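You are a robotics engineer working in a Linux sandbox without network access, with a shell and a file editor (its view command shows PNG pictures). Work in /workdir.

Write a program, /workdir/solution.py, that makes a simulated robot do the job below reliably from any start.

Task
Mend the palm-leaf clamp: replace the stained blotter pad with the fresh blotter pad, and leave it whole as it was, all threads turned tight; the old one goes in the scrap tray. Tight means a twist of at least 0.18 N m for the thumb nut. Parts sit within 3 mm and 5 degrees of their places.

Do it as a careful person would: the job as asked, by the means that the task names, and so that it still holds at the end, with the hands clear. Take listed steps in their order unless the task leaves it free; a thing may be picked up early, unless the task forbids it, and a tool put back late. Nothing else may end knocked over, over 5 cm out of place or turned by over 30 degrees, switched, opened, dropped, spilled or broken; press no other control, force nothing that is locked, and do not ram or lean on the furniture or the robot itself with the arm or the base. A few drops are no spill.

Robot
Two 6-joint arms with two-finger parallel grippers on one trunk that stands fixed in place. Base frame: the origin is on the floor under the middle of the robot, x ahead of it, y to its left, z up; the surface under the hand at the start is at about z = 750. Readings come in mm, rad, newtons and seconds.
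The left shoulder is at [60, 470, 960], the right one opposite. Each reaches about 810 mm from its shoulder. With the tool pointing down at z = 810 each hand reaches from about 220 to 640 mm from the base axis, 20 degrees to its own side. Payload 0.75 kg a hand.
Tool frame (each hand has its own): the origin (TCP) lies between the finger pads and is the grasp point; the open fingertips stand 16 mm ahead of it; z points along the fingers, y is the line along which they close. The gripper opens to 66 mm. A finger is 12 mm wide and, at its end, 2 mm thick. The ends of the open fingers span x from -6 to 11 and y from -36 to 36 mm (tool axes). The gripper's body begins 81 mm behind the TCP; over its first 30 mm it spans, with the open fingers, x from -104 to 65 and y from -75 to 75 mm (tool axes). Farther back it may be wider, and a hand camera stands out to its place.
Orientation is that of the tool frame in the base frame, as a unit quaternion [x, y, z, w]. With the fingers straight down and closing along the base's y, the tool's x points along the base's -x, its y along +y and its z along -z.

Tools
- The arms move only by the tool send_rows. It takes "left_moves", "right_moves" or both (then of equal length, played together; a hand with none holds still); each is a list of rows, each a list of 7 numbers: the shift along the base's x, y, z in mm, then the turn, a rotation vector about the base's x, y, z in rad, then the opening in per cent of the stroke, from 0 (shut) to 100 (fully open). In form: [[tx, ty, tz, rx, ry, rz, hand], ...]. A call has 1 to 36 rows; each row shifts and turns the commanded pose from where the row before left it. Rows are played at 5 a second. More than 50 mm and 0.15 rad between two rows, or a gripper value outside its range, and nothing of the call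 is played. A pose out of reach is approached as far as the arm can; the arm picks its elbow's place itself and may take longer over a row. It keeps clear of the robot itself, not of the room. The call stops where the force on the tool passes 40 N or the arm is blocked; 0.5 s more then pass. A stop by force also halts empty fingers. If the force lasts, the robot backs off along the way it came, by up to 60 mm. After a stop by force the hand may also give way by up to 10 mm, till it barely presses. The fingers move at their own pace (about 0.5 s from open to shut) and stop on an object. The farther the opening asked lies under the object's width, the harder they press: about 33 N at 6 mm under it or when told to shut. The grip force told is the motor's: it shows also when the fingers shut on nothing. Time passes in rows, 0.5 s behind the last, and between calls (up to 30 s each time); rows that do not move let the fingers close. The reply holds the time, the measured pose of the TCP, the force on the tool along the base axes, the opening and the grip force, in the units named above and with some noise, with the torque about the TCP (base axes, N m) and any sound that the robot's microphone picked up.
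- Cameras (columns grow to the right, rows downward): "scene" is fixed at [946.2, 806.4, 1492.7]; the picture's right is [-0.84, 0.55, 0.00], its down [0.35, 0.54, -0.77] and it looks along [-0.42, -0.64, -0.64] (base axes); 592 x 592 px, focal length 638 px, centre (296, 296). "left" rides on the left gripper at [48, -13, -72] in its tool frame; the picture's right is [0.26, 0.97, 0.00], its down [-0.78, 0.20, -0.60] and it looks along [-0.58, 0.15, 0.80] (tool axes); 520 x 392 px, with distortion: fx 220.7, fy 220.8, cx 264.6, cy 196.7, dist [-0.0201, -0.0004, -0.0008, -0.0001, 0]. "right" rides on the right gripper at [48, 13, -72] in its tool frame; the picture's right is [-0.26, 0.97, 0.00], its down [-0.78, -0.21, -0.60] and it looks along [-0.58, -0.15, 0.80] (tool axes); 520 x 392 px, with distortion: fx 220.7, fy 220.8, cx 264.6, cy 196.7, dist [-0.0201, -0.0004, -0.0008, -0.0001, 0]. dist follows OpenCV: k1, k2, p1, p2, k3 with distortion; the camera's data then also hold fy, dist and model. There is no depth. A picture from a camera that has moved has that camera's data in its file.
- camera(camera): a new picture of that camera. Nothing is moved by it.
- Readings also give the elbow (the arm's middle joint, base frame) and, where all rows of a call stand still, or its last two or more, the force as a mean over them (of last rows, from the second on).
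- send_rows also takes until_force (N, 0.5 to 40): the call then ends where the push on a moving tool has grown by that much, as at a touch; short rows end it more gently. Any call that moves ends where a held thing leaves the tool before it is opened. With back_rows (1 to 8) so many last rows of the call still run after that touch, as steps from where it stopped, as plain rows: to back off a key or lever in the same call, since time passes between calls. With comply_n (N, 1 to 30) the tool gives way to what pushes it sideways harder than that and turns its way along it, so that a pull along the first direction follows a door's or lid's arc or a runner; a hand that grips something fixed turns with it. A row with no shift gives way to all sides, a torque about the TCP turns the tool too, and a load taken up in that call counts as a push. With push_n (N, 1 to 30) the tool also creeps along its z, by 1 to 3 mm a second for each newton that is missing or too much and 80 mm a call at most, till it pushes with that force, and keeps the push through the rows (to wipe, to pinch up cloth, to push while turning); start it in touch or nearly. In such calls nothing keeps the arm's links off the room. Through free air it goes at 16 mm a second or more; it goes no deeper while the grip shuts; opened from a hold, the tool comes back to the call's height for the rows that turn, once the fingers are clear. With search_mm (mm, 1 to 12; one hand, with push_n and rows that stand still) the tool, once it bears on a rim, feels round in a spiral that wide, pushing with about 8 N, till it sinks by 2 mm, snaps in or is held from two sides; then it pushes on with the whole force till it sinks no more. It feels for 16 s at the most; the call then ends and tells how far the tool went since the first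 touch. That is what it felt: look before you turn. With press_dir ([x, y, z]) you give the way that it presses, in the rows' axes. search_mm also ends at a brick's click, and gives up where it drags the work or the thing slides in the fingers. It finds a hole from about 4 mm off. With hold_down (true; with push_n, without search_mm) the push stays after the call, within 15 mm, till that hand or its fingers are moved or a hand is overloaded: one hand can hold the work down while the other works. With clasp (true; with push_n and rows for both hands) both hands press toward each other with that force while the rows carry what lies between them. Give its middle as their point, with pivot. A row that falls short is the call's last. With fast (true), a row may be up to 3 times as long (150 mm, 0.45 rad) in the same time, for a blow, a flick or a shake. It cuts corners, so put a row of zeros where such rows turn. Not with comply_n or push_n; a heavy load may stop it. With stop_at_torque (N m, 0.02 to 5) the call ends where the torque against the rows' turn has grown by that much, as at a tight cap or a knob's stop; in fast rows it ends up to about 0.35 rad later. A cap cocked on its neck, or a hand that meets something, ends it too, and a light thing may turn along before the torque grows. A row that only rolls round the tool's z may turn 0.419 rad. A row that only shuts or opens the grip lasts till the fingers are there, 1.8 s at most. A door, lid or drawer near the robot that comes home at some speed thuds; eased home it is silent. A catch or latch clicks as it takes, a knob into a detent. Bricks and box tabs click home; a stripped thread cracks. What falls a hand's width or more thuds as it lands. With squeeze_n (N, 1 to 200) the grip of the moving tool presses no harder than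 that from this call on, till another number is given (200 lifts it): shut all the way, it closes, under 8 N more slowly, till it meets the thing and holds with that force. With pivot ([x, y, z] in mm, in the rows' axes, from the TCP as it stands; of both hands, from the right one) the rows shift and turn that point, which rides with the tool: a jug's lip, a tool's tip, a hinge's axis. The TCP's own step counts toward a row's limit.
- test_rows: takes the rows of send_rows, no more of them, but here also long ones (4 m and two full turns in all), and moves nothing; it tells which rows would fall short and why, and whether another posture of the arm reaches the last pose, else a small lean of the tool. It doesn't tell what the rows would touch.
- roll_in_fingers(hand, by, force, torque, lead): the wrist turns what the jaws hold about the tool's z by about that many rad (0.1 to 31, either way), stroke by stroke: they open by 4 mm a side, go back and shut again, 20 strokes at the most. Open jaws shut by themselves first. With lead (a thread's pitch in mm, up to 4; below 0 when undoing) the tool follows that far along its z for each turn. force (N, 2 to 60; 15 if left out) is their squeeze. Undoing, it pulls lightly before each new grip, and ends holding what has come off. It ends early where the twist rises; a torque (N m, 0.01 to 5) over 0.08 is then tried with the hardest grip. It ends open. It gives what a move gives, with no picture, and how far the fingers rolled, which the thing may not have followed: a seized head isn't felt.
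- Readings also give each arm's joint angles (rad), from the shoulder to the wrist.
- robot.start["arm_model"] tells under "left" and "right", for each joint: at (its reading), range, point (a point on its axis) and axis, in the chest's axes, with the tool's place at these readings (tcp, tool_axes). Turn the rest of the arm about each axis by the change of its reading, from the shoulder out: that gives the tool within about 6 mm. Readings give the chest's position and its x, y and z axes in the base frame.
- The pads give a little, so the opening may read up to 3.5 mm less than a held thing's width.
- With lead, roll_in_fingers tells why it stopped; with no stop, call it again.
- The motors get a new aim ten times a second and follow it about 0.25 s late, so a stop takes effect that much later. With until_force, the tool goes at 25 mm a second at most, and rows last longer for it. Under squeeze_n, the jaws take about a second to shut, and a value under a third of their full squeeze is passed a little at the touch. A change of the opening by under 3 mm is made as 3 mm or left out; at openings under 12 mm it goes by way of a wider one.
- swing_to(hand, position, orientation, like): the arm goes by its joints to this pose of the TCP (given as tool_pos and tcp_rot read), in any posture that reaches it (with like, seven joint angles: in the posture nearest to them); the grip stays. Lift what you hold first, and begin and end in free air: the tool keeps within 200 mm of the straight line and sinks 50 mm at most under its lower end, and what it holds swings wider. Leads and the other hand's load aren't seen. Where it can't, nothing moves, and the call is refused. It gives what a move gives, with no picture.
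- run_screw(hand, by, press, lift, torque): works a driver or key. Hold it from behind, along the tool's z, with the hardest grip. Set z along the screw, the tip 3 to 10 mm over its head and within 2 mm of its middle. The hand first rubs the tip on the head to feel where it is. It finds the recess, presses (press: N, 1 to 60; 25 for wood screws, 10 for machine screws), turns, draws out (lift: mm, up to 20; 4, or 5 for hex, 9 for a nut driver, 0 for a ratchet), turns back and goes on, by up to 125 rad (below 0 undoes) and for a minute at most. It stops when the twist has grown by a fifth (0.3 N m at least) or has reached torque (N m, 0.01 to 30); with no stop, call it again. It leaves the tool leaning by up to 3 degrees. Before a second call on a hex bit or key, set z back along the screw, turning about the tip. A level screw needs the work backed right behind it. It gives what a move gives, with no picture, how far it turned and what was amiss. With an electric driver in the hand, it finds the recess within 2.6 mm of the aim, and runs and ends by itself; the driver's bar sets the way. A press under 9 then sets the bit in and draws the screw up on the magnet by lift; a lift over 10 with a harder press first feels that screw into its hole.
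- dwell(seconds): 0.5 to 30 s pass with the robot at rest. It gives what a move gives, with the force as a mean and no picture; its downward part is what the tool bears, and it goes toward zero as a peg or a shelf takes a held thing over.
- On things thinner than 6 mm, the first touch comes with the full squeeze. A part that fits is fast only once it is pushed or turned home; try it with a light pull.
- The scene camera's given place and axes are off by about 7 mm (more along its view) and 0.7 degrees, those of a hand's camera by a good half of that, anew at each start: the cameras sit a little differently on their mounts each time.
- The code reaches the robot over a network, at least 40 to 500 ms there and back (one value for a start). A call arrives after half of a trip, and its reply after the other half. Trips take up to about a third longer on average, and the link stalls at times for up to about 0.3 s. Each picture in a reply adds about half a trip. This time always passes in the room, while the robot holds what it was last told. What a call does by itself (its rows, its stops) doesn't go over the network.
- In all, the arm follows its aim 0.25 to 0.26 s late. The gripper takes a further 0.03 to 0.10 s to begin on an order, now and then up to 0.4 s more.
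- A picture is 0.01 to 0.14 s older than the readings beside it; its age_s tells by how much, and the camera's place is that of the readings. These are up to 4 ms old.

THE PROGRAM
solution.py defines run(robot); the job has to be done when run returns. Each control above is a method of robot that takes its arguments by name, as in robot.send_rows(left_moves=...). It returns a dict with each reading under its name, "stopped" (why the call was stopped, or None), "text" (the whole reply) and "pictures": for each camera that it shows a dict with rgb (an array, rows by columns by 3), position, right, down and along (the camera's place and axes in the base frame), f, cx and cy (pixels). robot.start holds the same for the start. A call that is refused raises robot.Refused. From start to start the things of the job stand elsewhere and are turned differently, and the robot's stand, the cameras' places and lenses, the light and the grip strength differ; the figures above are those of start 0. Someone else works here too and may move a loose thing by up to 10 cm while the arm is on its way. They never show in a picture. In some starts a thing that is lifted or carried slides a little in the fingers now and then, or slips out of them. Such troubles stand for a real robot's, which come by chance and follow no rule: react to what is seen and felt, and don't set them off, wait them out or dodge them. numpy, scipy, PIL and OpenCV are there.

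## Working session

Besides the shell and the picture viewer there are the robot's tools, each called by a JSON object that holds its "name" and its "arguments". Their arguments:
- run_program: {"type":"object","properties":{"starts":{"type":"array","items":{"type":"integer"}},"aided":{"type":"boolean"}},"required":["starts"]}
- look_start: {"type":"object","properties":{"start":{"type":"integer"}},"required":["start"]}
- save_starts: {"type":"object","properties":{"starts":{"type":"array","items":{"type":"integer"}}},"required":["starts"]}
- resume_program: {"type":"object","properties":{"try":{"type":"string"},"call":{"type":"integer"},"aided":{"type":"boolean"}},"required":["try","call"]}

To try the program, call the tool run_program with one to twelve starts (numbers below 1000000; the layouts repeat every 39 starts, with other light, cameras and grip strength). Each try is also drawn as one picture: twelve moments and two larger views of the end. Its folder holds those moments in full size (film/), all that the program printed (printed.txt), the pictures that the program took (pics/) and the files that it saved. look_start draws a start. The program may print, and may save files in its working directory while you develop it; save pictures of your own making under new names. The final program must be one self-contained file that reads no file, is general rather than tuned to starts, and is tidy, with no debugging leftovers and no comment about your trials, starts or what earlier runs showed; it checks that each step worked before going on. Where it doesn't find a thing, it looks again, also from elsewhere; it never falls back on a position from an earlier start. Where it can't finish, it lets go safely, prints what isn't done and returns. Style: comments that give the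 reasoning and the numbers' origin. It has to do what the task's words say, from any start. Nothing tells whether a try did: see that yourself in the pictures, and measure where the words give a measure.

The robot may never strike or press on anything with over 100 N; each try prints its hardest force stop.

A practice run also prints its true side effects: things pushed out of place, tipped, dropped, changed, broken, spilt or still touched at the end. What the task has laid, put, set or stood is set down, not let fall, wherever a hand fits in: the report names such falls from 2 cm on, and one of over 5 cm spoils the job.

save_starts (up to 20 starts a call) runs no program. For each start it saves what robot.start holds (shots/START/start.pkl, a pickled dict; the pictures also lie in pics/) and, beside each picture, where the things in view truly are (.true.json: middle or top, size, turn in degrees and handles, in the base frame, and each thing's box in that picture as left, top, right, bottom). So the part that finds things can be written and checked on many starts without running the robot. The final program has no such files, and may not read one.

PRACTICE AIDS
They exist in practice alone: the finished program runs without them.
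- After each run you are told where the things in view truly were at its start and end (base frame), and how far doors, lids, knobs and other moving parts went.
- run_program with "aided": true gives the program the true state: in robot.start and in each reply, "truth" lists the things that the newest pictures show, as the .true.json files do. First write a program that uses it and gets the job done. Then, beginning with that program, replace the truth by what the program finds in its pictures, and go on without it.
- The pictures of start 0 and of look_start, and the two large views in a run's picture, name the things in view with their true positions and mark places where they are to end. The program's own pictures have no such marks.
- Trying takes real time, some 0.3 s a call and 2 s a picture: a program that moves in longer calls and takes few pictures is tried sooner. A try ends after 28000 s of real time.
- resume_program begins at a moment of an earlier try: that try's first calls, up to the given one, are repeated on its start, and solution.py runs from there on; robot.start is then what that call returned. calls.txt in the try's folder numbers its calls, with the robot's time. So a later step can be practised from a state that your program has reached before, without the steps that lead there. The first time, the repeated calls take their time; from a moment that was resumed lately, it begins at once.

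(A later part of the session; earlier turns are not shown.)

```bash
cd /workdir && cat dev/p1_geo.py && sed -n 1,280p dev/p2_vis.py
```

```text
"""Mend the palm-leaf clamp: swap its stained blotter pad for the fresh one.

The two thumb nuts come off, the plates above the stained pad go onto a pile, the
stained pad goes into the scrap tray, and the clamp is built up again round the
fresh pad.  What only the other arm can reach is passed on by way of the table.

Two things make this hard.  The hand is not where the motors say, so every grip
and every fit is aimed with the hand's own camera, by fitting the known shape of
the thing to the edges in the picture.  And the joints are soft and sticky, so the
commands are led by a model of sag and friction that is learnt as the arm moves.

Lengths are in mm and angles in rad; poses are 4 x 4 matrices in the base frame.
"""
import cv2
import numpy as np
from scipy.spatial.transform import Rotation

TABLE = 750.0

# The clamp: a bed with two posts, on which plates with two holes are stacked.
LENGTH = 250.0              # of every plate
BED = (290.0, 70.0, 15.0)
POST_AT = 65.0              # posts and holes lie this far either side of the middle
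POST_TOP = 93.0             # over the table
POST_RADIUS, POST_FLAT = 3.0, 2.2     # radii of a post and of its top within the chamfer
HOLE_RADIUS = 4.2
NUT_RADIUS, NUT_HEIGHT, BORE_RADIUS = 13.8, 16.0, 2.8
COLLAR_RADIUS, COLLAR_HEIGHT = 8.7, 6.0       # the nut is a disc on a collar
PITCH = 1.0                 # of the thread
THREAD_TURNS = 5.5          # from tight to free
TRAY = (290.0, 100.0, 22.0)
TRAY_FLOOR = 4.0

# The hand and the arm.
STROKE = 66.0               # the gripper's full opening
TIP = 16.6                  # the fingertips stand this far ahead of the TCP
NUT_DEPTH = 11.0            # a nut is turned about the point this far ahead of the TCP, 5 mm under its top
WRIST = 199.7               # from the wrist's centre to the TCP
FULL_REACH = 596.0          # shoulder to wrist; at 606 the elbow is straight
EASY_REACH = 578.0          # beyond this the nearly straight arm is hard to steer
LEAST_REACH = 280.0         # at 257 the elbow folds no further
STAND = (165.0, TABLE + 112)    # the robot keeps its hands off its own stand, so far forward and so high
UP = np.array([0.0, 0.0, 1.0])


class Mishap(Exception):
    """A step went wrong in a way that is worth another go."""


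class Failure(Exception):
    """The job can't be finished."""


# ---------------------------------------------------------------- geometry

def rot(vector):
    return cv2.Rodrigues(np.array(vector, float))[0]


def rotvec(R):
    return Rotation.from_matrix(R).as_rotvec()


def pose(R=np.eye(3), p=(0, 0, 0)):
    T = np.eye(4)
    T[:3, :3], T[:3, 3] = R, p
    return T


def inverse(T):
    return pose(T[:3, :3].T, -T[:3, :3].T @ T[:3, 3])


def apply(T, points):
    return np.asarray(points, float) @ T[:3, :3].T + T[:3, 3]


def twist(x):
    return pose(rot(x[3:]), x[:3])


def untwist(T):
    return np.r_[T[:3, 3], rotvec(T[:3, :3])]


def flat(x, y, z, yaw):
    return pose(rot(yaw * UP), (x, y, z))


def yaw_of(T):
    return np.arctan2(T[1, 0], T[0, 0])


def raised(T, height):
    return pose(p=height * UP) @ T


def turned(T, point, angle):
    """The pose turned about the vertical through the point."""
    R = rot(angle * UP)
    return pose(R, point - R @ point) @ T


def upright(T):
    return T[2, 2] < -0.9999


def between(A, B, share):
    turn = rotvec(B[:3, :3] @ A[:3, :3].T)
    return pose(rot(share * turn) @ A[:3, :3], A[:3, 3] + share * (B[:3, 3] - A[:3, 3]))


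def apart(A, B):
    """Distance and angle between two poses."""
    return np.linalg.norm(A[:3, 3] - B[:3, 3]), np.linalg.norm(rotvec(A[:3, :3].T @ B[:3, :3]))


def hand_pose(point, heading, lean=0.0, ahead=0.0):
    """The hand pointing down, its camera looking toward heading and its fingers leaning that
    way.  They close level, across the heading; point lies on their axis, ahead of the TCP."""
    R = rot(heading * UP) @ np.diag([-1.0, 1.0, -1.0]) @ rot([0, -lean, 0])
    return pose(R, point - ahead * R[:, 2])


def ramp(x, zero, one):
    return np.clip((x - zero) / (one - zero), 0, 1)


# ---------------------------------------------------------------- shapes

class Shape:
    """Points along a thing's edges with their directions, and the boxes that can hide them.
    The origin is the middle of the underside, and x runs along the thing."""

    def __init__(self, tolerance=1.0):
        self.lines, self.boxes, self.drums = [], [], []
        self.tolerance = tolerance      # pixels by which an edge may miss and still count as met

    def line(self, a, b, weight=1.0, spacing=4.0):
        a, b = np.array(a, float), np.array(b, float)
        length = np.linalg.norm(b - a)
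        along = (b - a) / length
        steps = np.linspace(3, length - 3, max(2, int(length / spacing)))[:, None]    # corners are blurred
        self.lines.append((a + steps * along, np.tile(along, (len(steps), 1)), weight))

    def circle(self, centre, radius, count, weight=1.0, start=0.0, span=2 * np.pi):
        angle = start + (np.arange(count) + 0.5) * span / count
        cos, sin, zero = np.cos(angle), np.sin(angle), np.zeros(count)
        self.lines.append((centre + radius * np.c_[cos, sin, zero], np.c_[-sin, cos, zero], weight))

    def rectangle(self, length, width, z, weight=1.0):
        corners = np.array([(-1, -1), (1, -1), (1, 1), (-1, 1), (-1, -1)]) * (length / 2, width / 2)
        for k in range(4):
            self.line((*corners[k], z), (*corners[k + 1], z), weight, 2.5 if k % 2 else 5.0)

    def box(self, length, width, low, high, x=0.0):
        self.boxes.append((np.array([x - length / 2, -width / 2, low]), np.array([x + length / 2, width / 2, high])))

    def drum(self, radius, low, high, eye):
        """A cylinder round the z axis: its rims, and its two sides as the eye sees them."""
        for z in (low, high):
            self.circle((0, 0, z), radius, int(3.5 * radius))
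        distance = np.hypot(*eye[:2])
        for angle in np.array([-1, 1]) * np.arccos(radius / distance) if distance > radius else []:
            side = rot(angle * UP) @ (eye * (1, 1, 0)) * radius / distance
            self.line(side + (low - 2) * UP, side + (high + 2) * UP, spacing=2.5)
        self.drums.append((radius, low, high))

    def seen_from(self, eye):
        """Points, directions, weights and line numbers of what the boxes and drums don't hide."""
        points, along = (np.vstack([line[k] for line in self.lines]) for k in (0, 1))
        number = np.concatenate([[k] * len(line[0]) for k, line in enumerate(self.lines)])
        weight = np.array([line[2] for line in self.lines])[number]
        ray = eye - points
        ray[np.abs(ray) < 1e-9] = 1e-9
        seen = np.ones(len(points), bool)
        for low, high in self.boxes:
            a, b = (low + 0.05 - points) / ray, (high - 0.05 - points) / ray
            enter, leave = np.minimum(a, b).max(1), np.maximum(a, b).min(1)
            seen &= (leave <= np.maximum(enter, 0)) | (enter >= 1)
        for radius, low, high in self.drums:
            enter, leave = np.sort((np.array([[low + 0.05], [high - 0.05]]) - points[:, 2]) / ray[:, 2], 0)
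            nearest = np.clip(-(points * ray)[:, :2].sum(1) / (ray ** 2)[:, :2].sum(1), np.maximum(enter, 0), leave)
            seen &= (leave <= 0) | (np.hypot(*(points + nearest[:, None] * ray)[:, :2].T) > radius - 0.1)
        return points[seen], along[seen], weight[seen], number[seen]


class Thing:
    """A box-shaped thing that is told from the others by its colour."""

    def __init__(self, name, colour, length, width, height):
        self.name, self.colour = name, colour
        self.length, self.width, self.height = length, width, height
        self.pose = None        # where it was last seen
        self.rest = TABLE       # the height of what it lies on
        self.askew = False      # it has fallen, and may lie at any height and tilt
        self.twin = None        # another thing that looks the same

    def face(self):
        """Colour, length, width, foot and top of the part that it is found by."""
        return self.colour, self.length, self.width, 0.0, self.height

    def outline(self, eye):
        """The border of that part's colour, anticlockwise: a side that faces the eye ends at its foot."""
        _, length, width, foot, top = self.face()
        shape = Shape(2.0)
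        corners = np.array([(-1, -1), (1, -1), (1, 1), (-1, 1), (-1, -1)]) * (length / 2, width / 2)
        for a, b in zip(corners, corners[1:]):
            middle = (a + b) / 2
            z = foot if (eye[:2] - middle) @ middle > 0 else top
            shape.line((*a, z), (*b, z), spacing=3.0 if a[0] == b[0] else 6.0)
        return shape

    def shape(self, eye):
        shape = Shape()
        shape.rectangle(self.length, self.width, self.height)
        shape.rectangle(self.length, self.width, 0.0, 0.3)     # the foot is soft with shadow
        shape.box(self.length, self.width, 0.0, self.height)
        return shape

    def narrowest(self):
        """The least width by which the fingers may get it."""
        return self.width

    def corners(self):
        return np.array([(x * self.length / 2, y * self.width / 2, z * self.height)
                         for x in (-1, 1) for y in (-1, 1) for z in (0, 1)])

    def hull(self):
        """Points all along its long edges, which the lens bends."""
        return np.linspace(*self.corners().reshape(2, 4, 3), 30).reshape(-1, 3)

    def foot(self, P):
        """The height of its lowest point, if it is at P."""
        return apply(P, self.hull())[:, 2].min()

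    def middle(self):
        return apply(self.pose, (0, 0, self.height / 2))

    def meets(self, points, margin=2.0, boxes=None):
        """For each point, whether it comes within the margin of the thing."""
        local = apply(inverse(self.pose), points)
        return np.any([np.all((local > low - margin) & (local < high + margin), 1)
                       for low, high in boxes or self.shape(UP).boxes], 0)

    def rests_on(self, other, T):
        return Thing.meets(other, apply(T, self.hull()), 7, [other.corners()[[0, -1]]]).any()

    def could_be_seen(self, T, eye, others):
        """Whether, at T, it would rest on something and the others wouldn't hide it from the eye."""
        sight = np.linspace(apply(T, self.height / 2 * UP), eye, 200)
        rests = abs(self.foot(T) - TABLE) < 7 or any(self.rests_on(other, T) for other in others)
        return rests and not any(other.meets(sight, 0).any() for other in others)


class Tray(Thing):
    def meets(self, points, margin=2.0):
        over_floor = np.all(np.abs(apply(inverse(self.pose), points)[:, :2]) < np.divide(TRAY[:2], 2) - 4 - margin, 1)
        return super().meets(points, margin) & ~over_floor


class Plate(Thing):
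    def __init__(self, name, colour, width, height):
        super().__init__(name, colour, LENGTH, width, height)

    def shape(self, eye):
        shape = super().shape(eye)
        for x in (-POST_AT, POST_AT):
            shape.circle((x, 0, self.height), HOLE_RADIUS, 12)
        return shape

    def attitudes(self):
        """It may lean on something with either long edge."""
        return [pose(rot([roll, 0, 0])) for roll in (0.0, 0.6, -0.6, 1.2, -1.2)]


class Nut(Thing):
    def __init__(self, name, post):
        super().__init__(name, "gold", 2 * NUT_RADIUS, 2 * NUT_RADIUS, NUT_HEIGHT)
        self.post = post        # where its post stands along the clamp
        self.turns = 0.0        # how far it is undone

    def face(self):
        """Upright, its top is an even gold.  The rest mirrors, but is always poor in blue."""
        return ("brass", 24.0, 24.0, 0.0, 10.0) if self.askew else super().face()

    def outline(self, eye):
        shape = Shape(1.7)                                      # the rim is knurled
        if self.askew:      # the convex hull of its edges, as the eye sees them
            points = np.vstack([line[0] for line in self.shape(eye).lines])
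            rays = (points - eye) @ Rotation.align_vectors([eye - 10 * UP], [UP])[0].as_matrix()
            hull = points[cv2.convexHull((rays[:, :2] / rays[:, 2:]).astype("f4") * 1e3, returnPoints=False)[:, 0]]
            along = np.roll(hull, -1, 0) - hull
            shape.lines.append((hull + along / 2, along / np.linalg.norm(along, axis=1)[:, None], 1.0))
        else:
            shape.circle((0, 0, NUT_HEIGHT), NUT_RADIUS, 48)
        return shape

    def shape(self, eye):
        shape = Shape(0.6 + 110 / np.linalg.norm(eye) if self.askew else 1.7)
        shape.circle((0, 0, NUT_HEIGHT), BORE_RADIUS, 12)
        if self.askew:
            shape.circle((0, 0, 0), BORE_RADIUS + 0.4, 12)
            shape.drum(NUT_RADIUS, COLLAR_HEIGHT, NUT_HEIGHT, eye)
            shape.drum(COLLAR_RADIUS, 0.0, COLLAR_HEIGHT, eye)
        else:
            shape.circle((0, 0, NUT_HEIGHT), NUT_RADIUS, 48)
        return shape

    def attitudes(self):
        """It comes to rest upright, on the edges of collar and disc, on its rim or upside down."""
        tilts = [np.zeros(3), np.array([np.pi, 0, 0])]
        tilts += [tilt * np.array([np.cos(a), np.sin(a), 0]) for tilt in (0.87, np.pi / 2) for a in np.arange(10) * np.pi / 5]
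        return [pose(rot(tilt), 10 * UP) @ pose(p=-10 * UP) for tilt in tilts]

    def grasp(self, heading, lean, P=None):
        """The hand on the middle of its disc, were it at P; the fingertips stay 3 mm over what it lies on."""
        P = self.pose if P is None else P
        point = apply(P, (NUT_HEIGHT + COLLAR_HEIGHT) / 2 * UP)
        point[2] = max(point[2], self.foot(P) + 8.5) + 6 * abs(np.sin(lean))
        return hand_pose(point, heading, lean, NUT_DEPTH)

    def narrowest(self):
        return self.height if self.askew else self.width

    def rests_on(self, other, T):
        """Unlike a plate, it can't overhang."""
        return other.meets(np.array([(*apply(T, self.height / 2 * UP)[:2], self.foot(T) - 2)]), 6).any()

    def meets(self, points, margin=2.0):
        return np.linalg.norm(points - self.middle(), axis=1) < NUT_RADIUS + 1 + margin

    def hull(self):
        return np.array([(radius * np.cos(a), radius * np.sin(a), z) for a in np.arange(24) * np.pi / 12
                         for radius, z in ((COLLAR_RADIUS, 0), (NUT_RADIUS, COLLAR_HEIGHT), (NUT_RADIUS, NUT_HEIGHT))])


class Clamp(Thing):
    def __init__(self, plates, nuts):
        super().__init__("clamp", None, BED[0], BED[1], POST_TOP)
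        self.plates, self.nuts = plates, nuts       # what is on it now, from the bed up

    def top(self):
        return BED[2] + sum(plate.height for plate in self.plates)

    def at(self, along, across, height):
        return self.pose @ pose(p=(along, across, height))

    def nut_height(self, nut):
        return TABLE + self.top() + PITCH * np.clip(nut.turns, 0, THREAD_TURNS)

    def place_parts(self):
        """Give what is on the clamp the poses that follow from the clamp's own."""
        z = BED[2]
        for plate in self.plates:
            plate.pose, z = self.at(0, 0, z), z + plate.height
        for nut in self.nuts:
            nut.rest = self.nut_height(nut)
            nut.pose = self.at(nut.post, 0, nut.rest - TABLE)

    def corners(self):
        return super().corners() * (1, 1, 1 + NUT_HEIGHT / POST_TOP * bool(self.nuts))

    def face(self):
        plate = self.plates[-1]
        return plate.colour, LENGTH, plate.width, self.top() - plate.height, self.top()

    def shape(self, eye):
        # The plates have play on the posts, so the top one decides; its edges are the surest to be seen.
        shape = Shape()
        shape.rectangle(BED[0], BED[1], BED[2], 0.3)
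        shape.rectangle(BED[0], BED[1], 0.0, 0.15)
        shape.box(BED[0], BED[1], 0.0, BED[2])
        z = BED[2]
        for plate in self.plates:
            if z == BED[2] or plate.width > self.plates[0].width:
                shape.rectangle(LENGTH, plate.width, z, 0.6 if plate is self.plates[-1] else 0.15)
            shape.rectangle(LENGTH, plate.width, z + plate.height, 1.0 if plate is self.plates[-1] else 0.15)
            shape.box(LENGTH, plate.width, z, z + plate.height)
            z += plate.height
        for nut in self.nuts:
            shape.box(nut.length, nut.width, z, z + NUT_HEIGHT + THREAD_TURNS * PITCH, nut.post)
        for x in self.bare_posts():
            shape.circle((x, 0, z), HOLE_RADIUS, 24)
            shape.box(1.7 * POST_RADIUS, 1.7 * POST_RADIUS, z, POST_TOP, x)
        return shape

    def bare_posts(self):
        return [x for x in (-POST_AT, POST_AT) if all(nut.post != x for nut in self.nuts)]

    def post_outline(self, x, eye):
        """Two lines across the view of the post, and the far side of its chamfer."""
        shape, across = Shape(), np.cross(UP, eye - (x, 0, 0))
        shape.circle((x, 0, POST_TOP - 0.6), POST_RADIUS, 12, start=np.arctan2(across[1], across[0]), span=np.pi)
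        for side in POST_RADIUS * np.outer((-1, 1), across / np.linalg.norm(across)):
            shape.line(side + (x, 0, self.top() - 2), side + (x, 0, POST_TOP + 1), spacing=1.5)
        return shape


# ---------------------------------------------------------------- pictures

# Colours are told by the logarithms r = ln(R / G), b = ln(B / G) and v = mean ln(RGB), of
# which r and b barely change with the light.  Each limit lies between the colour's own
# values and those of the wooden table (r = 0.21, b = -0.18, v = 4.8).
COLOURS = {
    "red": lambda r, b, v: ramp(r + b, 0.1, 0.3) * ramp(r, 0.1, 0.2),
    "white": lambda r, b, v: ramp(b - r, -0.22, -0.1) * ramp(b - r, 0.35, 0.2) * ramp(v, 4.5, 4.9),
```

```bash
cd /workdir && sed -n 281,560p dev/p2_vis.py
```

```text
    "blue": lambda r, b, v: ramp(b - r, 0.15, 0.35) * ramp(v, 3.4, 3.8),
    "yellow": lambda r, b, v: ramp(r + b, -0.12, -0.24) * ramp(r - b, 0.12, 0.22) * ramp(v, 3.2, 3.5),
    "glare": lambda r, b, v: ramp(v - r - 0.8 * b, 5.38, 5.46),     # brass that mirrors a lamp is cream to white
    "gold": lambda *logs: np.maximum(COLOURS["yellow"](*logs), COLOURS["glare"](*logs)),
    "brass": lambda r, b, v: np.maximum(ramp(b, -0.35, -0.55), COLOURS["glare"](r, b, v)),
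    "green": lambda r, b, v: ramp(r + b, -0.04, -0.09) * ramp(np.abs(r - b), 0.3, 0.2) * ramp(v, 3.4, 3.8),
    "wood": lambda r, b, v: ramp(r - b, 0.14, 0.24) * ramp(np.abs(r + b), 0.25, 0.15) * ramp(v, 3.7, 4.0),
}

# One finger in the tool frame, with x counted from the axis that the hand turns about and y from
# its inner face: the three edges that the hand's camera sees (tip, back and outer) and the
# corners of all that it hides.
FINGER_EDGES = [((6.4, 0, TIP), (-0.2, 0, TIP), 8),
                ((-2.5, 0.33, 13.3), (-23.2, 5.94, -43.3), 20),
                ((8.86, 3.43, 13.8), (15.82, 18.16, -20.7), 20)]
FINGER_HULL = np.array([(8.3, 0, TIP), (-1.3, 0, TIP), (-25.6, 6.6, -50), (-41, 10, -70), (-41, 60, -70),
                        (24, 60, -40), (21, 22, -22), (17.7, 22.1, -25), (8.3, 2.2, TIP)])


class View:
    """One picture of a hand's camera.  Points are given in the camera's frame."""

    def __init__(self, picture, joints, gap):
        self.joints, self.gap = joints, gap
        self.rgb = picture["rgb"].astype("f4")
        self.focus = np.array([picture["f"], picture.get("fy", picture["f"])])
        self.centre = np.array([picture["cx"], picture["cy"]])
        self.lens = picture.get("dist", np.zeros(5))
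        log = np.log(cv2.GaussianBlur(self.rgb, (0, 0), 0.8) + 10)
        self.logs = log[..., 0] - log[..., 1], log[..., 2] - log[..., 1], log.mean(2)
        self.clear = np.pad(np.ones(np.subtract(log.shape[:2], 6), "u1"), 3)

    def colour(self, name):
        return COLOURS[name](*self.logs).astype("f4")

    def project(self, points):
        x, y = np.moveaxis(points[..., :2] / np.maximum(points[..., 2:], 1e-3), -1, 0)
        k1, k2, p1, p2, _ = self.lens
        r2 = np.minimum(x * x + y * y, 4)       # the lens model folds back far outside the picture
        gain = 1 + k1 * r2 + k2 * r2 * r2
        bent = np.stack([x * gain + 2 * p1 * x * y + p2 * (r2 + 2 * x * x),
                         y * gain + 2 * p2 * x * y + p1 * (r2 + 2 * y * y)], -1)
        return np.clip(bent * self.focus + self.centre, -3000, 3000)

    def cover(self, points):
        """Leave out the part of the picture that these points span."""
        if np.any(points[:, 2] > 2):
            hull = cv2.convexHull(self.project(points[points[:, 2] > 2]).round().astype("i4"))
            cv2.fillConvexPoly(self.clear, hull, 0)
            cv2.polylines(self.clear, [hull], True, 0, 7)

    def sample(self, image, pixels, how=cv2.INTER_LINEAR):
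        if not pixels.size:
            return np.zeros(pixels.shape[:-1] + image.shape[2:])
        grid = pixels.reshape(len(pixels), -1, 2).astype("f4")
        values = cv2.remap(image, grid, None, how, borderMode=cv2.BORDER_REPLICATE)
        return values.reshape(pixels.shape[:-1] + image.shape[2:])

    def shows(self, points):
        return (points[..., 2] > 15) & (self.sample(self.clear, self.project(points), cv2.INTER_NEAREST) > 0)

    def from_above(self, colour, camera, xs, ys, z):
        """A map of the level plane at z: +1 where it has the colour, -1 where not, 0 where unseen."""
        x, y = np.meshgrid(xs, ys)
        points = apply(inverse(camera), np.dstack([x, y, np.full_like(x, z)]))
        return (2 * self.sample(self.colour(colour), self.project(points)) - 1) * self.shows(points)

    def edges(self, image, pixels, normals, reach, falling):
        """Offset along each normal, to a fraction of a pixel, and strength of the best edge near by."""
        steps = np.arange(-reach - 1.5, reach + 1.51, 0.5)
        sideways = np.array([-1, 0, 1.0])[:, None] * (normals[:, ::-1] * (-1, 1))[:, None, None]
        grid = pixels[:, None, None] + steps[:, None, None] * normals[:, None, None] + sideways
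        profile = self.sample(image, grid, cv2.INTER_CUBIC).mean(2)
        slope = (profile[:, :-4] - profile[:, 4:]) / 2
        slope = np.maximum(slope, 0) if falling else np.linalg.norm(slope, axis=2)
        before, here, after, steps = slope[:, :-2], slope[:, 1:-1], slope[:, 2:], steps[3:-3]
        peaks = here * ((here >= before) & (here >= after))
        best = np.argmax(peaks * (1 - 0.5 * (steps / reach) ** 2), 1)
        rows = np.arange(len(best))
        a, b, c = before[rows, best], here[rows, best], after[rows, best]
        return steps[best] + 0.25 * np.clip((a - c) / np.minimum(a - 2 * b + c, -1e-6), -1, 1), peaks[rows, best]


def fit(view, shape_from, place, x, prior, image, reaches, falling=False):
    """Move the numbers x until the shape, put into the camera's frame by place(x), lies on the
    picture's edges.  The last six of x are the shape's own, and prior is the inverse covariance
    of x about zero.  With falling, only edges count where the image drops toward the outside.
    Gives x, its inverse covariance, and the shares of the shape's main lines that met an edge:
    of those that tell where it lies lengthwise, and of those that tell it crosswise."""
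    for reach in reaches:
        T = place(x)
        eye = inverse(T)[:3, 3]
        shape = shape_from(eye)
        points, along, weight, number = shape.seen_from(eye)
        seen = view.shows(apply(T, points))
        if np.sum(weight[seen] >= 1) < 15:
            return x, prior, np.zeros(2)
        points, along, weight, number = points[seen], along[seen], weight[seen], number[seen]
        pixels = view.project(apply(T, points))
        tangents = view.project(apply(T, points + 0.1 * along)) - pixels
        normals = tangents[:, ::-1] * (-1, 1) / (np.linalg.norm(tangents, axis=1)[:, None] + 1e-12)
        # Two lines under 3 pixels apart blur into each other.
        blurred = (np.abs(pixels[:, None] - pixels).sum(2) + 1e3 * (number[:, None] == number)).min(1) < 3
        main, weight = weight >= 1, weight * np.where(blurred, 0.1, 1.0)
        offset, strength = view.edges(image, pixels, normals, reach, falling)
        sharp = np.clip(strength / (0.2 if falling else 12.0), 0, 1) ** 2
        found = pixels + offset[:, None] * normals

        def misses(x):
            return ((view.project(apply(place(x), points)) - found) * normals).sum(1)

        miss = misses(x)
        J = np.array([(misses(x + 1e-5 * unit) - miss) / 1e-5 for unit in np.eye(len(x))]).T
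        for scale in (0.6, 0.4, 0.3, 0.25):     # stray edges are weighed down step by step
            w = weight * sharp / (1 + (miss / (scale * reach)) ** 2) ** 2
            information = J.T @ (J * w[:, None]) + prior
            step = -np.linalg.solve(information, J.T @ (w * miss) + prior @ x)
            x, miss = x + step, miss + J @ step
    say = np.abs(J[:, -6:-4]) * (main * weight)[:, None]
    met = (np.abs(miss) < shape.tolerance + 1.5 * blurred) & (sharp > 0.1)
    return x, information, met @ say / (say.sum(0) + 0.05)


def match(view, thing, place, x, prior, expected):
    """Fit first to the border of the thing's colour, which can't be mistaken from far off, then
    to all its edges, which are exact but lie close together.  A long thing's far end hardly tells
    where it lies lengthwise, and the near hole draws the fit in from 2 mm only, so several starts
    are tried, also round the expected x.  Gives x, its inverse covariance and a score up to 1."""
    name, length, width, _, top = thing.face()
    colour = cv2.GaussianBlur(view.colour(name), (0, 0), 0.7)
    x = fit(view, thing.outline, place, x, prior / 4, colour, (24, 12, 6, 4), True)[0]
    lengthwise, starts, shifts, fits = np.eye(len(x))[-6], [x, expected], [0], []
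    if not isinstance(thing, Nut):
        starts, shifts = starts + [x + (expected - x) * lengthwise], [0, -3, 3, -6, 6, -10, 10]
    for shift in shifts:
        for start in starts:
            fits.append(fit(view, thing.shape, place, start + shift * lengthwise, prior, view.rgb, (4, 3, 2, 2)))
        if max(shares.min() for *_, shares in fits) > 0.9:
            break
    x, information, shares = max(fits, key=lambda f: f[2].mean() - f[0] @ prior @ f[0] / 400)
    # All plates have the same edges; only the colour tells which one it is.
    face = apply(place(x), [(a * length, b * width, top) for a in np.linspace(-0.35, 0.35, 15) for b in (-0.3, 0, 0.3)])
    hues = np.r_[view.sample(colour, view.project(face))[view.shows(face)], 0.5]
    wrong_way_up = isinstance(thing, Nut) and collar_shows(view, place(x))
    return x, information, 0.0 if wrong_way_up else min(shares.mean(), 0.4 + hues.mean())


def collar_shows(view, T):
    """Upside down, a nut shows all the edges of an upright one, but also its collar, where the top should be
    even.  The logarithm of the brightness changes by over 0.6 a mm at that, and by under 0.25 in a reflection."""
    eye = inverse(T)[:3, 3]
    x, y = np.meshgrid(*[np.arange(-11, 11.1, 0.5)] * 2)
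    points = apply(T, np.dstack([x, y, np.full_like(x, NUT_HEIGHT)]))
    top = view.shows(points) & (np.abs(np.hypot(x, y) - 8) < 3)
    slope = np.hypot(*np.gradient(view.sample(view.logs[2], view.project(points)), 0.5))
    return eye[2] > 0.6 * np.linalg.norm(eye) and np.sum(slope[top] > 0.42) > 0.1 * top.sum()


def contrast(view, image, T, shape, offsets):
    """For each offset, the contrast along the shape's lines; as a root, so that a faint edge
    all along outweighs a glint."""
    points, along, _, _ = shape.seen_from(inverse(T)[:3, 3])
    if view.shows(apply(T, points)).mean() < 0.7:
        return -np.linalg.norm(offsets, axis=1)
    tangents = view.project(apply(T, points + 0.1 * along)) - view.project(apply(T, points))
    normals = tangents[:, ::-1] * (-1, 1) / np.linalg.norm(tangents, axis=1)[:, None]
    pixels = view.project(apply(T, points + offsets[:, None]))
    step = np.atleast_3d(view.sample(image, pixels + normals) - view.sample(image, pixels - normals))
    return np.sqrt(np.linalg.norm(step, axis=2)).mean(1)


def on_posts(view, camera, clamp):
    """The clamp's pose, moved so that its posts lie where the picture shows them: the plates,
    which give most of its edges, have 1.3 mm of play.  The far post only tells the turn."""
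    T = inverse(camera) @ clamp.pose
    eye = inverse(T)[:3, 3]
    x, *others = sorted(clamp.bare_posts(), key=lambda x: abs(x - eye[0]))
    steps = np.linspace(-3, 3, 61)
    grid = np.array([(dx, dy, 0) for dx in steps for dy in steps])
    if np.hypot(eye[0] - x, eye[1]) < 0.3 * (eye[2] - POST_TOP):
        # End on, it shows the two rims of its chamfer; an even grey within tells them from the hole's rim.
        rims = Shape()
        rims.circle((x, 0, POST_TOP), POST_FLAT, 20)
        rims.circle((x, 0, POST_TOP - 1), POST_RADIUS + 0.2, 20)
        within = grid[np.linalg.norm(grid, axis=1) < 0.7 * POST_FLAT][::17] + (x, 0, POST_TOP)
        uneven = view.sample(view.rgb, view.project(apply(T, within + grid[:, None]))).std(1)
        score = contrast(view, view.rgb, T, rims, grid) - np.sqrt(np.linalg.norm(uneven, axis=1))
    else:       # aslant it glints, and only its want of colour gives a clean outline
        score = contrast(view, np.minimum(view.logs[0], 0.6), T, clamp.post_outline(x, eye), grid)
    near, turn = grid[score.argmax()], 0.0
    if others and POST_TOP - clamp.top() > 10:
        line = np.outer(steps, (0, 1, 0)) + (near[0], 0, 0)
        far = line[contrast(view, view.rgb, T, clamp.post_outline(others[0], eye), line).argmax()]
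        turn = (far[1] - near[1]) / (others[0] - x)
    return clamp.pose @ flat(x + near[0], near[1], 0, turn) @ pose(p=(-x, 0, 0))


def candidates(view, camera, thing, rest, around, radius, yaws):
    """Scores and poses of the three likeliest patches of the thing's colour and size within the radius."""
    colour, length, width, _, top = thing.face()
    cell = 1.0 if length < 50 else 2.0
    half = int((length / 2 + 14) / cell)
    steps = cell * np.arange(-half - int(radius / cell), half + int(radius / cell) + 1)
    seen = view.from_above(colour, camera, around[0] + steps, around[1] + steps, rest + top).astype("f4")
    x, y = np.meshgrid(*[cell * np.arange(-half, half + 1)] * 2)
    inner = steps[half:-half]
    scores = []
    for yaw in yaws:
        along, across = x * np.cos(yaw) + y * np.sin(yaw), y * np.cos(yaw) - x * np.sin(yaw)
        beyond = np.maximum(np.abs(along) - length / 2, np.abs(across) - width / 2)
        if isinstance(thing, Nut):
            beyond = np.hypot(x, y) - width / 2
        inside, border = beyond < 0, (beyond > 2) & (beyond < 10)
        # A perfect patch scores 1.6; a wide sheet of the same colour only 0.4.
        pattern = (inside / inside.sum() - 0.6 * border / border.sum()).astype("f4")
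        scores.append(cv2.matchTemplate(seen, pattern, cv2.TM_CCORR))
    score = np.max(scores, 0) - 0.05 * np.hypot(*np.meshgrid(inner, inner)) / radius
    patches = []
    for _ in range(3):
        row, column = np.unravel_index(score.argmax(), score.shape)
        if score[row, column] < 0.3:
            break
        yaw = yaws[np.argmax([layer[row, column] for layer in scores])]
        patches.append((score[row, column], flat(around[0] + inner[column], around[1] + inner[row], rest, yaw)))
        score[np.hypot(*np.meshgrid(inner - inner[column], inner - inner[row])) < 0.3 * length + 15] = 0
    return patches


def find_mount(views, nominal):
    """The camera's true pose in the tool frame, from where the fingers stand in its pictures.
    Nothing else is black in all of them."""
    view, grey = views[0], np.max([view.rgb.mean(2) for view in views], 0)
    points, normals = [], []
    for side in (-1, 1):
        inside = view.project(apply(inverse(nominal), (2, side * (view.gap / 2 + 5), -10)))
        for a, b, count in FINGER_EDGES:
            points.append((np.linspace(a, b, count) + (0, view.gap / 2, 0)) * (1, side, 1))
            pixels = view.project(apply(inverse(nominal), points[-1]))
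            across = np.gradient(pixels, axis=0)[:, ::-1] * (-1, 1)
            normals.append(across * (np.sign(((inside - pixels) * across).sum(1)) / np.linalg.norm(across, axis=1))[:, None])
    points, normals = np.vstack(points), np.vstack(normals)

    def mount(x):
        return pose(p=x[:3]) @ nominal @ pose(rot(x[3:]))

    # Of all shifts, begin with the one that has black 4 pixels inside the edges and light outside.
    shifts = np.stack(np.meshgrid(*[np.arange(-14, 15, 2.0)] * 3), -1).reshape(-1, 3)
    pixels, light = view.project(apply(inverse(nominal), points - shifts[:, None])), ramp(grey, 45, 90).astype("f4")
    score = (view.sample(light, pixels - 4 * normals) - view.sample(light, pixels + 4 * normals)).mean(1)
    x = np.r_[shifts[score.argmax()], np.zeros(3)]
    prior = np.diag(1 / np.repeat([3.5, 0.004], 3) ** 2)      # how far the mounts are said to be off
    for reach in (6, 3, 2.5):
        pixels = view.project(apply(inverse(mount(x)), points))
        offset, strength = view.edges(grey, pixels, normals, reach, True)
        found = pixels + offset[:, None] * normals

        def misses(x):
            return ((view.project(apply(inverse(mount(x)), points)) - found) * normals).sum(1)

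        for _ in range(4):
            miss = misses(x)
            J = np.array([(misses(x + 1e-5 * unit) - miss) / 1e-5 for unit in np.eye(6)]).T
            w = 8 * (strength > 5) / (1 + (6 * miss / reach) ** 2)
            x = x - np.linalg.solve(J.T @ (J * w[:, None]) + prior, J.T @ (w * miss) + prior @ x)
    if np.mean((np.abs(miss) < 1) & (strength > 5)) < 0.8:
        raise Mishap("the fingers aren't made out in the pictures")
    return mount(x)
```

```bash
cd /workdir && cat dev/p3_arm.py
```

```text
# ---------------------------------------------------------------- one arm

JOINTS = [0, 1, 3, 4, 5, 6]     # the third joint in the readings never moves
MATCHED = 0.72                  # the score of a true fit; one that has slid along a plate gets about 0.6
BLOCKED = 12.0                  # N upward; friction alone reads up to 5 on the way down
HELD_FAST = 9.0                 # N downward; friction alone reads up to 8 on the way up

# Points on the open hand in the tool frame.  At five places along z, the rows give its back, its front
# (with the camera) and its outer side.
HAND_PROFILE = np.array([(-81, -104, 65, 75), (-70, -41, 65, 72), (-55, -30, 24, 66), (-25, -16, 18, 55), (TIP, -6, 11, 36)])
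HAND = np.array([(x, y, z) for z in np.linspace(-111, TIP, 26)
                 for back, front, outer in [[np.interp(z, HAND_PROFILE[:, 0], column) for column in HAND_PROFILE.T[1:]]]
                 for x in np.linspace(back, front, 9) for y in (-outer, -STROKE / 2, STROKE / 2, outer)])


def camera_pose(picture):
    axes = np.array([picture["right"], picture["down"], picture["along"]]).T
    return pose(Rotation.from_matrix(axes).as_matrix(), picture["position"])


class Lag:
    """What each joint lags behind its command: a sag, which changes with the hand's lever about the
    joint, and friction against its last motion.  A Kalman filter for each joint learns all three."""

    def __init__(self):
        self.numbers = np.array([[0.0, 0.018, 0.006, 0.0, 0.0, 0.0], np.zeros(6),
                                 [0.002, 0.013, 0.007, 0.0035, 0.005, 0.003]]).T
        self.doubt = np.array([np.diag([0.005, 0.02, 0.25 * friction]) ** 2 for friction in self.numbers[:, 2]])

    @staticmethod
    def terms(lever, drag):
        return np.c_[np.ones(6), lever, -drag]

    def at(self, lever, drag):
        return (self.numbers * self.terms(lever, drag)).sum(1)

    def blur(self, distance):
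        """What the model leaves out changes by about 0.002 rad over 200 mm."""
        self.doubt[:, 0, 0] += 0.002 ** 2 * (0.1 + distance / 200)

    def learn(self, lever, drag, miss, noise):
        terms = self.terms(lever, drag)
        spread = np.einsum("jab,jb->ja", self.doubt, terms)
        gain = spread / ((spread * terms).sum(1) + noise ** 2)[:, None]
        self.numbers += gain * np.clip(miss, -0.015, 0.015)[:, None]    # more is no friction, but a touch
        self.doubt -= gain[:, :, None] * spread[:, None, :]


class Arm:
    """Poses given to and by an arm are true ones: its readings, put right by what its camera saw."""

    def __init__(self, robot, name, placed):
        self.robot, self.name = robot, name
        self.placed = placed                        # the things on the table
        self.side = 1 if name == "left" else -1
        self.heading = -self.side * np.pi / 2       # its camera looks toward the other arm
        self.reply = start = robot.start
        model, chest = start["arm_model"][name], np.array(start["chest position"])
        axes = np.array(model["axis"])[JOINTS]
        self.axes = axes / np.linalg.norm(axes, axis=1)[:, None]
        self.points = np.array(model["point"])[JOINTS] + chest
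        self.zero, self.ranges = np.array(model["at"])[JOINTS], np.array(model["range"])[JOINTS]
        self.home = pose(Rotation.from_matrix(np.array(model["tool_axes"]).T).as_matrix(), model["tcp"] + chest)
        self.shoulder = self.points[1]
        self.given_mount = self.mount = inverse(self.home) @ camera_pose(start["pictures"][name])
        self.error, self.doubt = self.unseen()      # true less read joint angles; their covariance
        self.watched = None                         # the last pose seen, which self.doubt then also covers
        self.looked_from = self.home
        self.lag = Lag()
        self.drag = np.zeros(6)                     # which way each joint last moved, -1 to 1
        self.command = self.home
        self.adrift = True                          # self.command is only roughly known
        self.opening = STROKE
        self.held, self.hold = None, None           # the thing in the fingers and its pose in the tool frame

    # ---- kinematics

    def forward(self, joints, jacobian=False):
        T, axes, points = np.eye(4), [], []
        for axis, point, angle in zip(self.axes, self.points, joints - self.zero):
            axes.append(T[:3, :3] @ axis)
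            points.append(apply(T, point))
            R = rot(axis * angle)
            T = T @ pose(R, point - R @ point)
        T = T @ self.home
        if jacobian:
            return T, np.vstack([np.cross(axes, T[:3, 3] - np.array(points)).T, np.array(axes).T])
        return T

    def lever(self, joints):
        """The hand's level distance from each joint's axis, beyond that at the start, in metres."""
        return (self.forward(joints, True)[1][2] - self.forward(self.zero, True)[1][2]) / 1000

    def stretch(self, T):
        return np.linalg.norm(T[:3, 3] - WRIST * T[:3, 2] - self.shoulder)

    def solve(self, T, joints, limit=FULL_REACH):
        """Joint angles near the given ones for the pose, which is drawn in if it lies too far out."""
        arm = T[:3, 3] - WRIST * T[:3, 2] - self.shoulder
        T = pose(p=arm * min(0.0, limit / np.linalg.norm(arm) - 1)) @ T
        for _ in range(40):
            now, J = self.forward(joints, True)
            step = np.linalg.solve(J, np.r_[T[:3, 3] - now[:3, 3], rotvec(T[:3, :3] @ now[:3, :3].T)])
            size = np.abs(step).max()
            joints = joints + step * min(1.0, 0.3 / (size + 1e-12))
            if size < 1e-5:
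                break
        return joints

    def outward(self, point):
        return np.arctan2(*(point - self.shoulder)[1::-1])

    def roll(self, T):
        """The hand's heading, counted from the outward one; the wrist allows nearly a half turn either way."""
        return (np.arctan2(-T[0, 1], T[1, 1]) - self.outward(T[:3, 3]) + np.pi) % (2 * np.pi) - np.pi

    def stand_gap(self, T):
        """How far the hand at T may yet go toward the robot's stand.  The robot reckons that from its
        readings, and keeps 15 mm more where a lean along the stand brings the wider wrist down."""
        points = apply(self.forward(self.path([T], np.inf, self.zero)[-1] - self.error), HAND)
        return points[points[:, 2] < STAND[1], 0].min(initial=np.inf) - STAND[0] - 15 * (abs(T[1, 2]) > 0.26)

    def reaches(self, T):
        if not LEAST_REACH - 15 < self.stretch(T) < FULL_REACH or abs(self.roll(T)) > 2.7:
            return False
        joints = self.path([T], np.inf, self.zero)[-1]
        return np.all((np.abs(joints - self.ranges.mean(1)) < np.ptp(self.ranges, axis=1) / 2 - 0.08)[:5])

    def leaning(self, point, heading, ahead, most=0.7, reach=EASY_REACH):
        """The most upright hand pose at the point that is in easy reach, or None."""
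        for lean in np.arange(0, most + 1e-6, 0.002):
            T = hand_pose(point, heading, lean, ahead)
            if self.stretch(T) <= reach:
                return T
        return None

    # ---- readings

    def reading(self):
        turn = Rotation.from_quat(self.reply[self.name + "_tcp_rot"])
        return pose(turn.as_matrix(), self.reply[self.name + "_tool_pos"])

    def read_joints(self, T=None):
        """The joint readings are rounded to 0.6 mm at the hand, so they are refined from the pose."""
        rounded = np.array(self.reply[self.name + "_joint angles"])[JOINTS]
        return self.solve(self.reading() if T is None else T, rounded, np.inf)

    def joints(self):
        return self.read_joints() + self.error

    def tool(self):
        return self.forward(self.joints())

    def miss(self, T):
        """How far the hand is from the pose: to the side, and upward."""
        x, y, z = self.tool()[:3, 3] - T[:3, 3]
        return np.hypot(x, y), z

    def gap(self):
        return self.reply[self.name + "_finger_gap"]

    def push(self):
        return self.reply[self.name + "_ft_force"][2]

    def torque(self):
        return self.reply[self.name + "_moment"][2]

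    def held_pose(self):
        return self.tool() @ self.hold

    def grips(self, thing):
        return thing.narrowest() - 4.5 < self.gap() < thing.width + 2       # the pads give up to 3.5 mm

    # ---- motion

    def send(self, poses, **options):
        """Play commanded poses, one row each unless a row would be too long."""
        rows = []
        for T in poses:
            shift, turn = T[:3, 3] - self.command[:3, 3], rotvec(T[:3, :3] @ self.command[:3, :3].T)
            rolls = np.linalg.norm(shift) < 1.0 and np.linalg.norm(np.cross(turn, T[:3, 2])) < 0.005
            count = int(max(np.linalg.norm(shift) / 48, np.linalg.norm(turn) / (0.41 if rolls else 0.145))) + 1
            # The robot plays a row to 0.1 mm and 0.01 degrees, so the command is tracked in those steps.
            shift, turn = np.round(shift / count, 1), np.radians(np.round(np.degrees(turn / count), 2))
            rows += [[*shift.tolist(), *turn.tolist(), 100 * self.opening / STROKE]] * count
            self.command = pose(rot(count * turn) @ self.command[:3, :3], self.command[:3, 3] + count * shift)
        for first in range(0, len(rows), 36):
            self.reply = self.robot.send_rows(**{self.name + "_moves": rows[first:first + 36]}, **options)
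            if self.reply["stopped"]:
                self.command, self.adrift = self.reading(), True
                raise Mishap(f"the {self.name} arm was stopped ({self.reply['stopped']})")

    def astray(self, what):
        """The robot may have cut a command short without a word, and that spoils what was learnt since."""
        self.lag, self.adrift = Lag(), True
        return Mishap(what)

    def lead(self, joints, drag):
        """The command under which the joints come to rest at these true angles."""
        return self.forward(joints - self.error - self.lag.at(self.lever(joints), drag))

    def follow(self, path, noise=None, settle=False):
        """Go through true joint angles.  With a noise, the way should be free, and the miss at the end
        is learnt from.  To settle, the lead for friction is taken out again, or the joints creep on."""
        start, last, run, poses = self.tool(), self.joints(), np.zeros(6), []
        for joints in path:
            step, last = joints - last, joints
            run = np.where(step * run >= 0, run + step, step)
            self.drag = np.clip(self.drag + step / 0.002, -1, 1)
            poses.append(self.lead(joints, self.drag))
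        self.send(poses + [poses[-1], self.lead(last, 0.3 * self.drag)] * settle)
        self.lag.blur(apart(start, self.tool())[0])
        if noise and self.push() > BLOCKED:
            raise Mishap(f"something is in the way of the {self.name} hand")
        if noise and not self.adrift:
            if apart(self.forward(last), self.tool())[0] > 13:      # friction makes up to 8 mm
                raise self.astray(f"the {self.name} hand doesn't get where it is sent")
            # A joint that went under 0.009 rad one way may still be stuck.
            self.lag.learn(self.lever(last), self.drag, self.joints() - last, np.where(np.abs(run) > 0.009, noise, 1))
        if settle:
            self.drag *= 0.3

    def path(self, poses, step, joints):
        """Joint angles along straight lines from the given ones through the poses."""
        path, A = [], self.forward(joints)
        for B in poses:
            distance, angle = apart(A, B)
            count = int(max(distance / step, angle / 0.125)) + 1
            for k in range(1, count + 1):
                joints = self.solve(between(A, B, k / count), joints)
                path.append(joints)
            A = B
        return path

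    def move(self, *poses, step=30.0, touch=False):
        self.follow(self.path(poses, step, self.joints()), None if touch else 0.005)

    def rise(self, height, step=10.0, touch=False):
        self.move(raised(self.tool(), height), step=step, touch=touch)

    def come_down(self, T, further=0.0, touch=False):
        """Back off upward, come down to the pose and go further down without a halt.  Every joint
        arrives from the same side each time, so the miss repeats, to 0.002 rad, and can be learnt away."""
        joints = self.solve(T, self.joints())
        rate = np.linalg.solve(self.forward(joints, True)[1], [0, 0, -1.0, 0, 0, 0])
        way = np.where(np.abs(rate) > 4e-4, np.sign(rate), 1.0)
        back = way * np.maximum(12 * np.abs(rate), [0.008, 0.014, 0.014, 0.012, 0.012, 0.012])
        path = [joints - share * back for share in (1.3, 1.3, 1.3, 1.0, 0.7, 0.45, 0.2, 0.0)]
        if further:
            path += self.path([raised(T, -further)], 2.0, joints)
        self.follow(path, None if touch else 0.002, settle=True)

    def aim(self, T, within):
        """Come down to the pose until the arm hits it."""
        for _ in range(5):
            self.come_down(T)
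            aside, above = self.miss(T)
            if aside < within and abs(above) < 1.5:
                break

    def sweep(self, poses):
        """Turn on the spot, from the first pose through the others.  Joints that have nothing to do in
        this are left in the middle of their friction, where they neither creep nor push the work."""
        joints, commands = self.solve(poses[0], self.joints()), []
        for T in poses[1:]:
            before, joints = joints, self.solve(T, joints)
            self.drag = np.sign(joints - before) * (np.abs(joints - before) > 5e-4)
            commands.append(self.lead(joints, self.drag))
        self.send(commands)

    def wipe(self, shift):
        """From just over a thing, press on it and pull it along.  The robot itself keeps up the push,
        and so changes the command's height."""
        start, height = self.command, self.reading()[2, 3]
        self.adrift = True
        self.send([start] * 8 + [pose(p=share * shift) @ start for share in np.linspace(0, 1, 25)],
                  push_n=4, press_dir=[0, 0, -1])
        self.command = raised(self.command, self.reading()[2, 3] - height)

    def relax(self):
        """Stop pressing, and stay."""
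        self.drag *= 0.3
        self.send([self.lead(self.joints(), self.drag)])

    def swing(self, T):
        """Only a swing, which needs free air, sets the commanded pose to a known one."""
        joints = self.solve(T, self.joints())
        T = self.lead(joints, np.zeros(6))
        self.reply = self.robot.swing_to(hand=self.name, position=T[:3, 3].tolist(),
                                         orientation=Rotation.from_matrix(T[:3, :3]).as_quat().tolist(),
                                         like=np.insert(joints - self.error, 2, 0.0).tolist())
        if self.reply["stopped"]:
            self.command = self.reading()
            raise Mishap(f"the {self.name} arm was stopped ({self.reply['stopped']})")
        self.command, self.adrift = T, False

    def fingers(self, opening):
        self.opening = float(np.clip(opening, 0, STROKE))
        self.send([self.command])

    def grip(self, thing):
        """Shut on the thing with the full force, which comes 6 mm under its width."""
        self.fingers(thing.narrowest() - 11)
        if not self.grips(thing):
            raise Mishap(f"the fingers shut to {self.gap():.1f} mm instead of on the {thing.name}")

    def release(self, thing):
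        """Open only a little while the fingers are down among other things."""
        self.relax()
        self.fingers(thing.width + 22)
        self.held = None

    def withdraw(self):
        self.rise(45)
        if self.opening < STROKE:
            self.fingers(STROKE)

    # ---- sight

    def unseen(self):
        """The joints' errors before anything is seen: they turn the hand by degrees, but shift it by a few mm only."""
        joints = self.solve(hand_pose((400, 100 * self.side, TABLE + 100), self.heading), self.zero)
        shifts = self.forward(joints, True)[1][:3] / np.array([[5.0], [5.0], [2.5]])
        return np.zeros(6), np.linalg.inv(np.eye(6) / 0.04 ** 2 + shifts.T @ shifts)

    def view(self, picture=None):
        picture = picture or self.robot.camera(camera=self.name)["pictures"][self.name]
        view = View(picture, self.read_joints(camera_pose(picture) @ inverse(self.given_mount)), self.gap())
        for side in (-1, 1):
            view.cover(apply(inverse(self.mount), (FINGER_HULL + (0, view.gap / 2, 0)) * (1, side, 1)))
        return view

    def camera(self, view):
        return self.forward(view.joints + self.error) @ self.mount

    def expect(self, thing, guess, view, still):
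        """The covariance of the joint errors and of the thing's pose, before it is looked for at the guess."""
        doubt = np.zeros((12, 12))
        doubt[:6, :6] = self.doubt[:6, :6]
        height = 4.0 if isinstance(thing, Nut) else 25 if thing.askew else 0.1      # a nut's height on its thread is open
        tilt = 0.2 if thing.askew else 0.001
        doubt[6:, 6:] = np.diag([20, 20, height, tilt, tilt, 0.2]) ** 2
        doubt[6:9, 6:9] = guess[:3, :3].T @ doubt[6:9, 6:9] @ guess[:3, :3]
        if still and self.watched is thing.pose:
            doubt = self.doubt.copy()
        elif still:     # the other arm saw it, and this one takes over that arm's measure of the table
            doubt[6:, 6:] = np.diag([2, 2, 0.1, 0.001, 0.001, 0.01]) ** 2
        # The errors change with the posture, by about 0.001 rad over 100 mm or a quarter turn.
        distance, angle = apart(self.forward(view.joints), self.looked_from)
        doubt[:6, :6] += np.eye(6) * 0.001 ** 2 * (0.2 + distance / 100 + angle / 1.5)
        if thing.askew:     # lying anyhow, it tells nothing about the arm
            doubt[:6, :6] = 1e-12 * np.eye(6)
        return doubt

    def guesses(self, thing, view, around, radius, turn):
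        """Poses to begin a fit from.  A thing that has fallen may lie on any of the others."""
        count = 0 if isinstance(thing, Nut) else int(turn / 0.06)
        yaws = (np.pi / 2 if thing.pose is None else yaw_of(thing.pose)) + 0.06 * np.arange(-count, count + 1)
        if not thing.askew:     # a mostly hidden thing gives no patch, so its last pose is tried as well
            patches = candidates(view, self.camera(view), thing, thing.rest, around, radius, yaws)
            return [guess for _, guess in patches] + [thing.pose] * (thing.pose is not None)
        others = self.others(thing)
        levels = {5 * round((other.pose[2, 3] + other.face()[4]) / 5) for other in others if not isinstance(other, (Nut, Tray))}
        levels |= {TABLE, TABLE + 25} if isinstance(thing, Plate) else {TABLE}      # a plate may lean
        patches = [patch for level in levels for patch in candidates(view, self.camera(view), thing, level, around, radius, yaws)]
        patches.sort(key=lambda patch: -patch[0] - thing.could_be_seen(patch[1], self.camera(view)[:3, 3], others))
        return [thing.pose] + [raised(P @ attitude, P[2, 3] - thing.foot(P @ attitude))
                               for _, P in patches[:3] for attitude in thing.attitudes()]

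    def others(self, thing):
        return [other for other in self.placed if other is not thing and other.pose is not None]

    def locate(self, thing, radius=15.0, turn=0.12, still=False, view=None, around=None):
        """Look for the thing within the radius of where it was.  That it lies flat at a known
        height also tells how the hand truly stands, and if it has lain still since it was
        last seen, so does its shift in the picture: a Kalman filter on joint errors and pose."""
        view = view or self.view()
        if self.held:
            view.cover(apply(inverse(self.mount) @ self.hold, self.held.hull()))
        if thing.askew and thing.twin:
            view.cover(apply(inverse(self.camera(view)) @ thing.twin.pose, thing.twin.hull()))
        sightings = []
        for guess in self.guesses(thing, view, thing.pose[:2, 3] if around is None else around, radius, turn):
            origin = thing.pose if still else guess
            prior = np.linalg.inv(self.expect(thing, origin, view, still))

            def place(x):
                return inverse(self.forward(view.joints + self.error + x[:6]) @ self.mount) @ origin @ twist(x[6:])

            x = np.r_[np.zeros(6), untwist(inverse(origin) @ guess)]
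            expected = x if thing.pose is None or thing.askew else np.r_[x[:6], untwist(inverse(origin) @ thing.pose)]
            x, information, score = match(view, thing, place, x, prior, expected)
            T = origin @ twist(x[6:])
            if thing.askew and score > MATCHED:     # with height and tilt open, a fair fit may be a false one
                vague = np.diag(np.linalg.inv(information[6:, 6:]))[:3].max() > 3.0 ** 2
                possible = thing.could_be_seen(T, self.camera(view)[:3, 3], self.others(thing))
                score -= 0.11 + 0.12 * vague + 0.15 * (not possible)
            middle = apply(T, thing.height / 2 * UP)
            twin = thing.twin and np.all(np.abs(thing.twin.middle() - middle) < (20, 20, 0.7 * thing.height))
            if score > MATCHED and x @ prior @ x < 200 and not twin:
                sightings.append((score, T, x[:6], information))
                if not thing.askew or guess is thing.pose and score > 0.8 and radius < 20:
                    break
        if sightings:
            _, T, error, information = max(sightings, key=lambda sighting: sighting[0])
            thing.pose = T if T[2, 2] < np.cos(0.05) else flat(*T[:3, 3], yaw_of(T))
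            if not thing.askew:
                self.error = self.error + error
                self.doubt, self.watched = np.linalg.inv(information), thing.pose
                self.looked_from = self.forward(view.joints)
        return bool(sightings)

    def check_hold(self):
        """See how the held thing sits in the fingers: it may slide in them, and pitch about the pads.
        Tells whether it was made out."""
        thing = self.held
        if not self.grips(thing):
            raise Mishap(f"the {thing.name} has left the fingers")
        nut = isinstance(thing, Nut)
        prior = np.diag(1 / np.array([6, 6, 2, 0.02, 0.02, 0.001] if nut else [10, 1.5, 3, 0.02, 0.08, 0.015]) ** 2)
        view, pads, fits = self.view(), pose(self.hold[:3, :3], (0, 0, TIP - 4)), []
        for sag, pitch in ((0, 0), (4, 0), (0, -0.12), (0, 0.12), (0, -0.25), (0, 0.25)):
            def hold(x):
                return pads @ twist(x + (0, 0, -sag, 0, pitch, 0)) @ inverse(pads) @ self.hold

            x, _, score = match(view, thing, lambda x: inverse(self.mount) @ hold(x), np.zeros(6), prior, np.zeros(6))
            fits.append((score - 0.005 * sag - 0.2 * abs(pitch), hold(x)))
            if fits[-1][0] > 0.88:
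                break
        score, best = max(fits, key=lambda f: f[0])
        if score > MATCHED:
            self.hold = best
        return score > MATCHED
```

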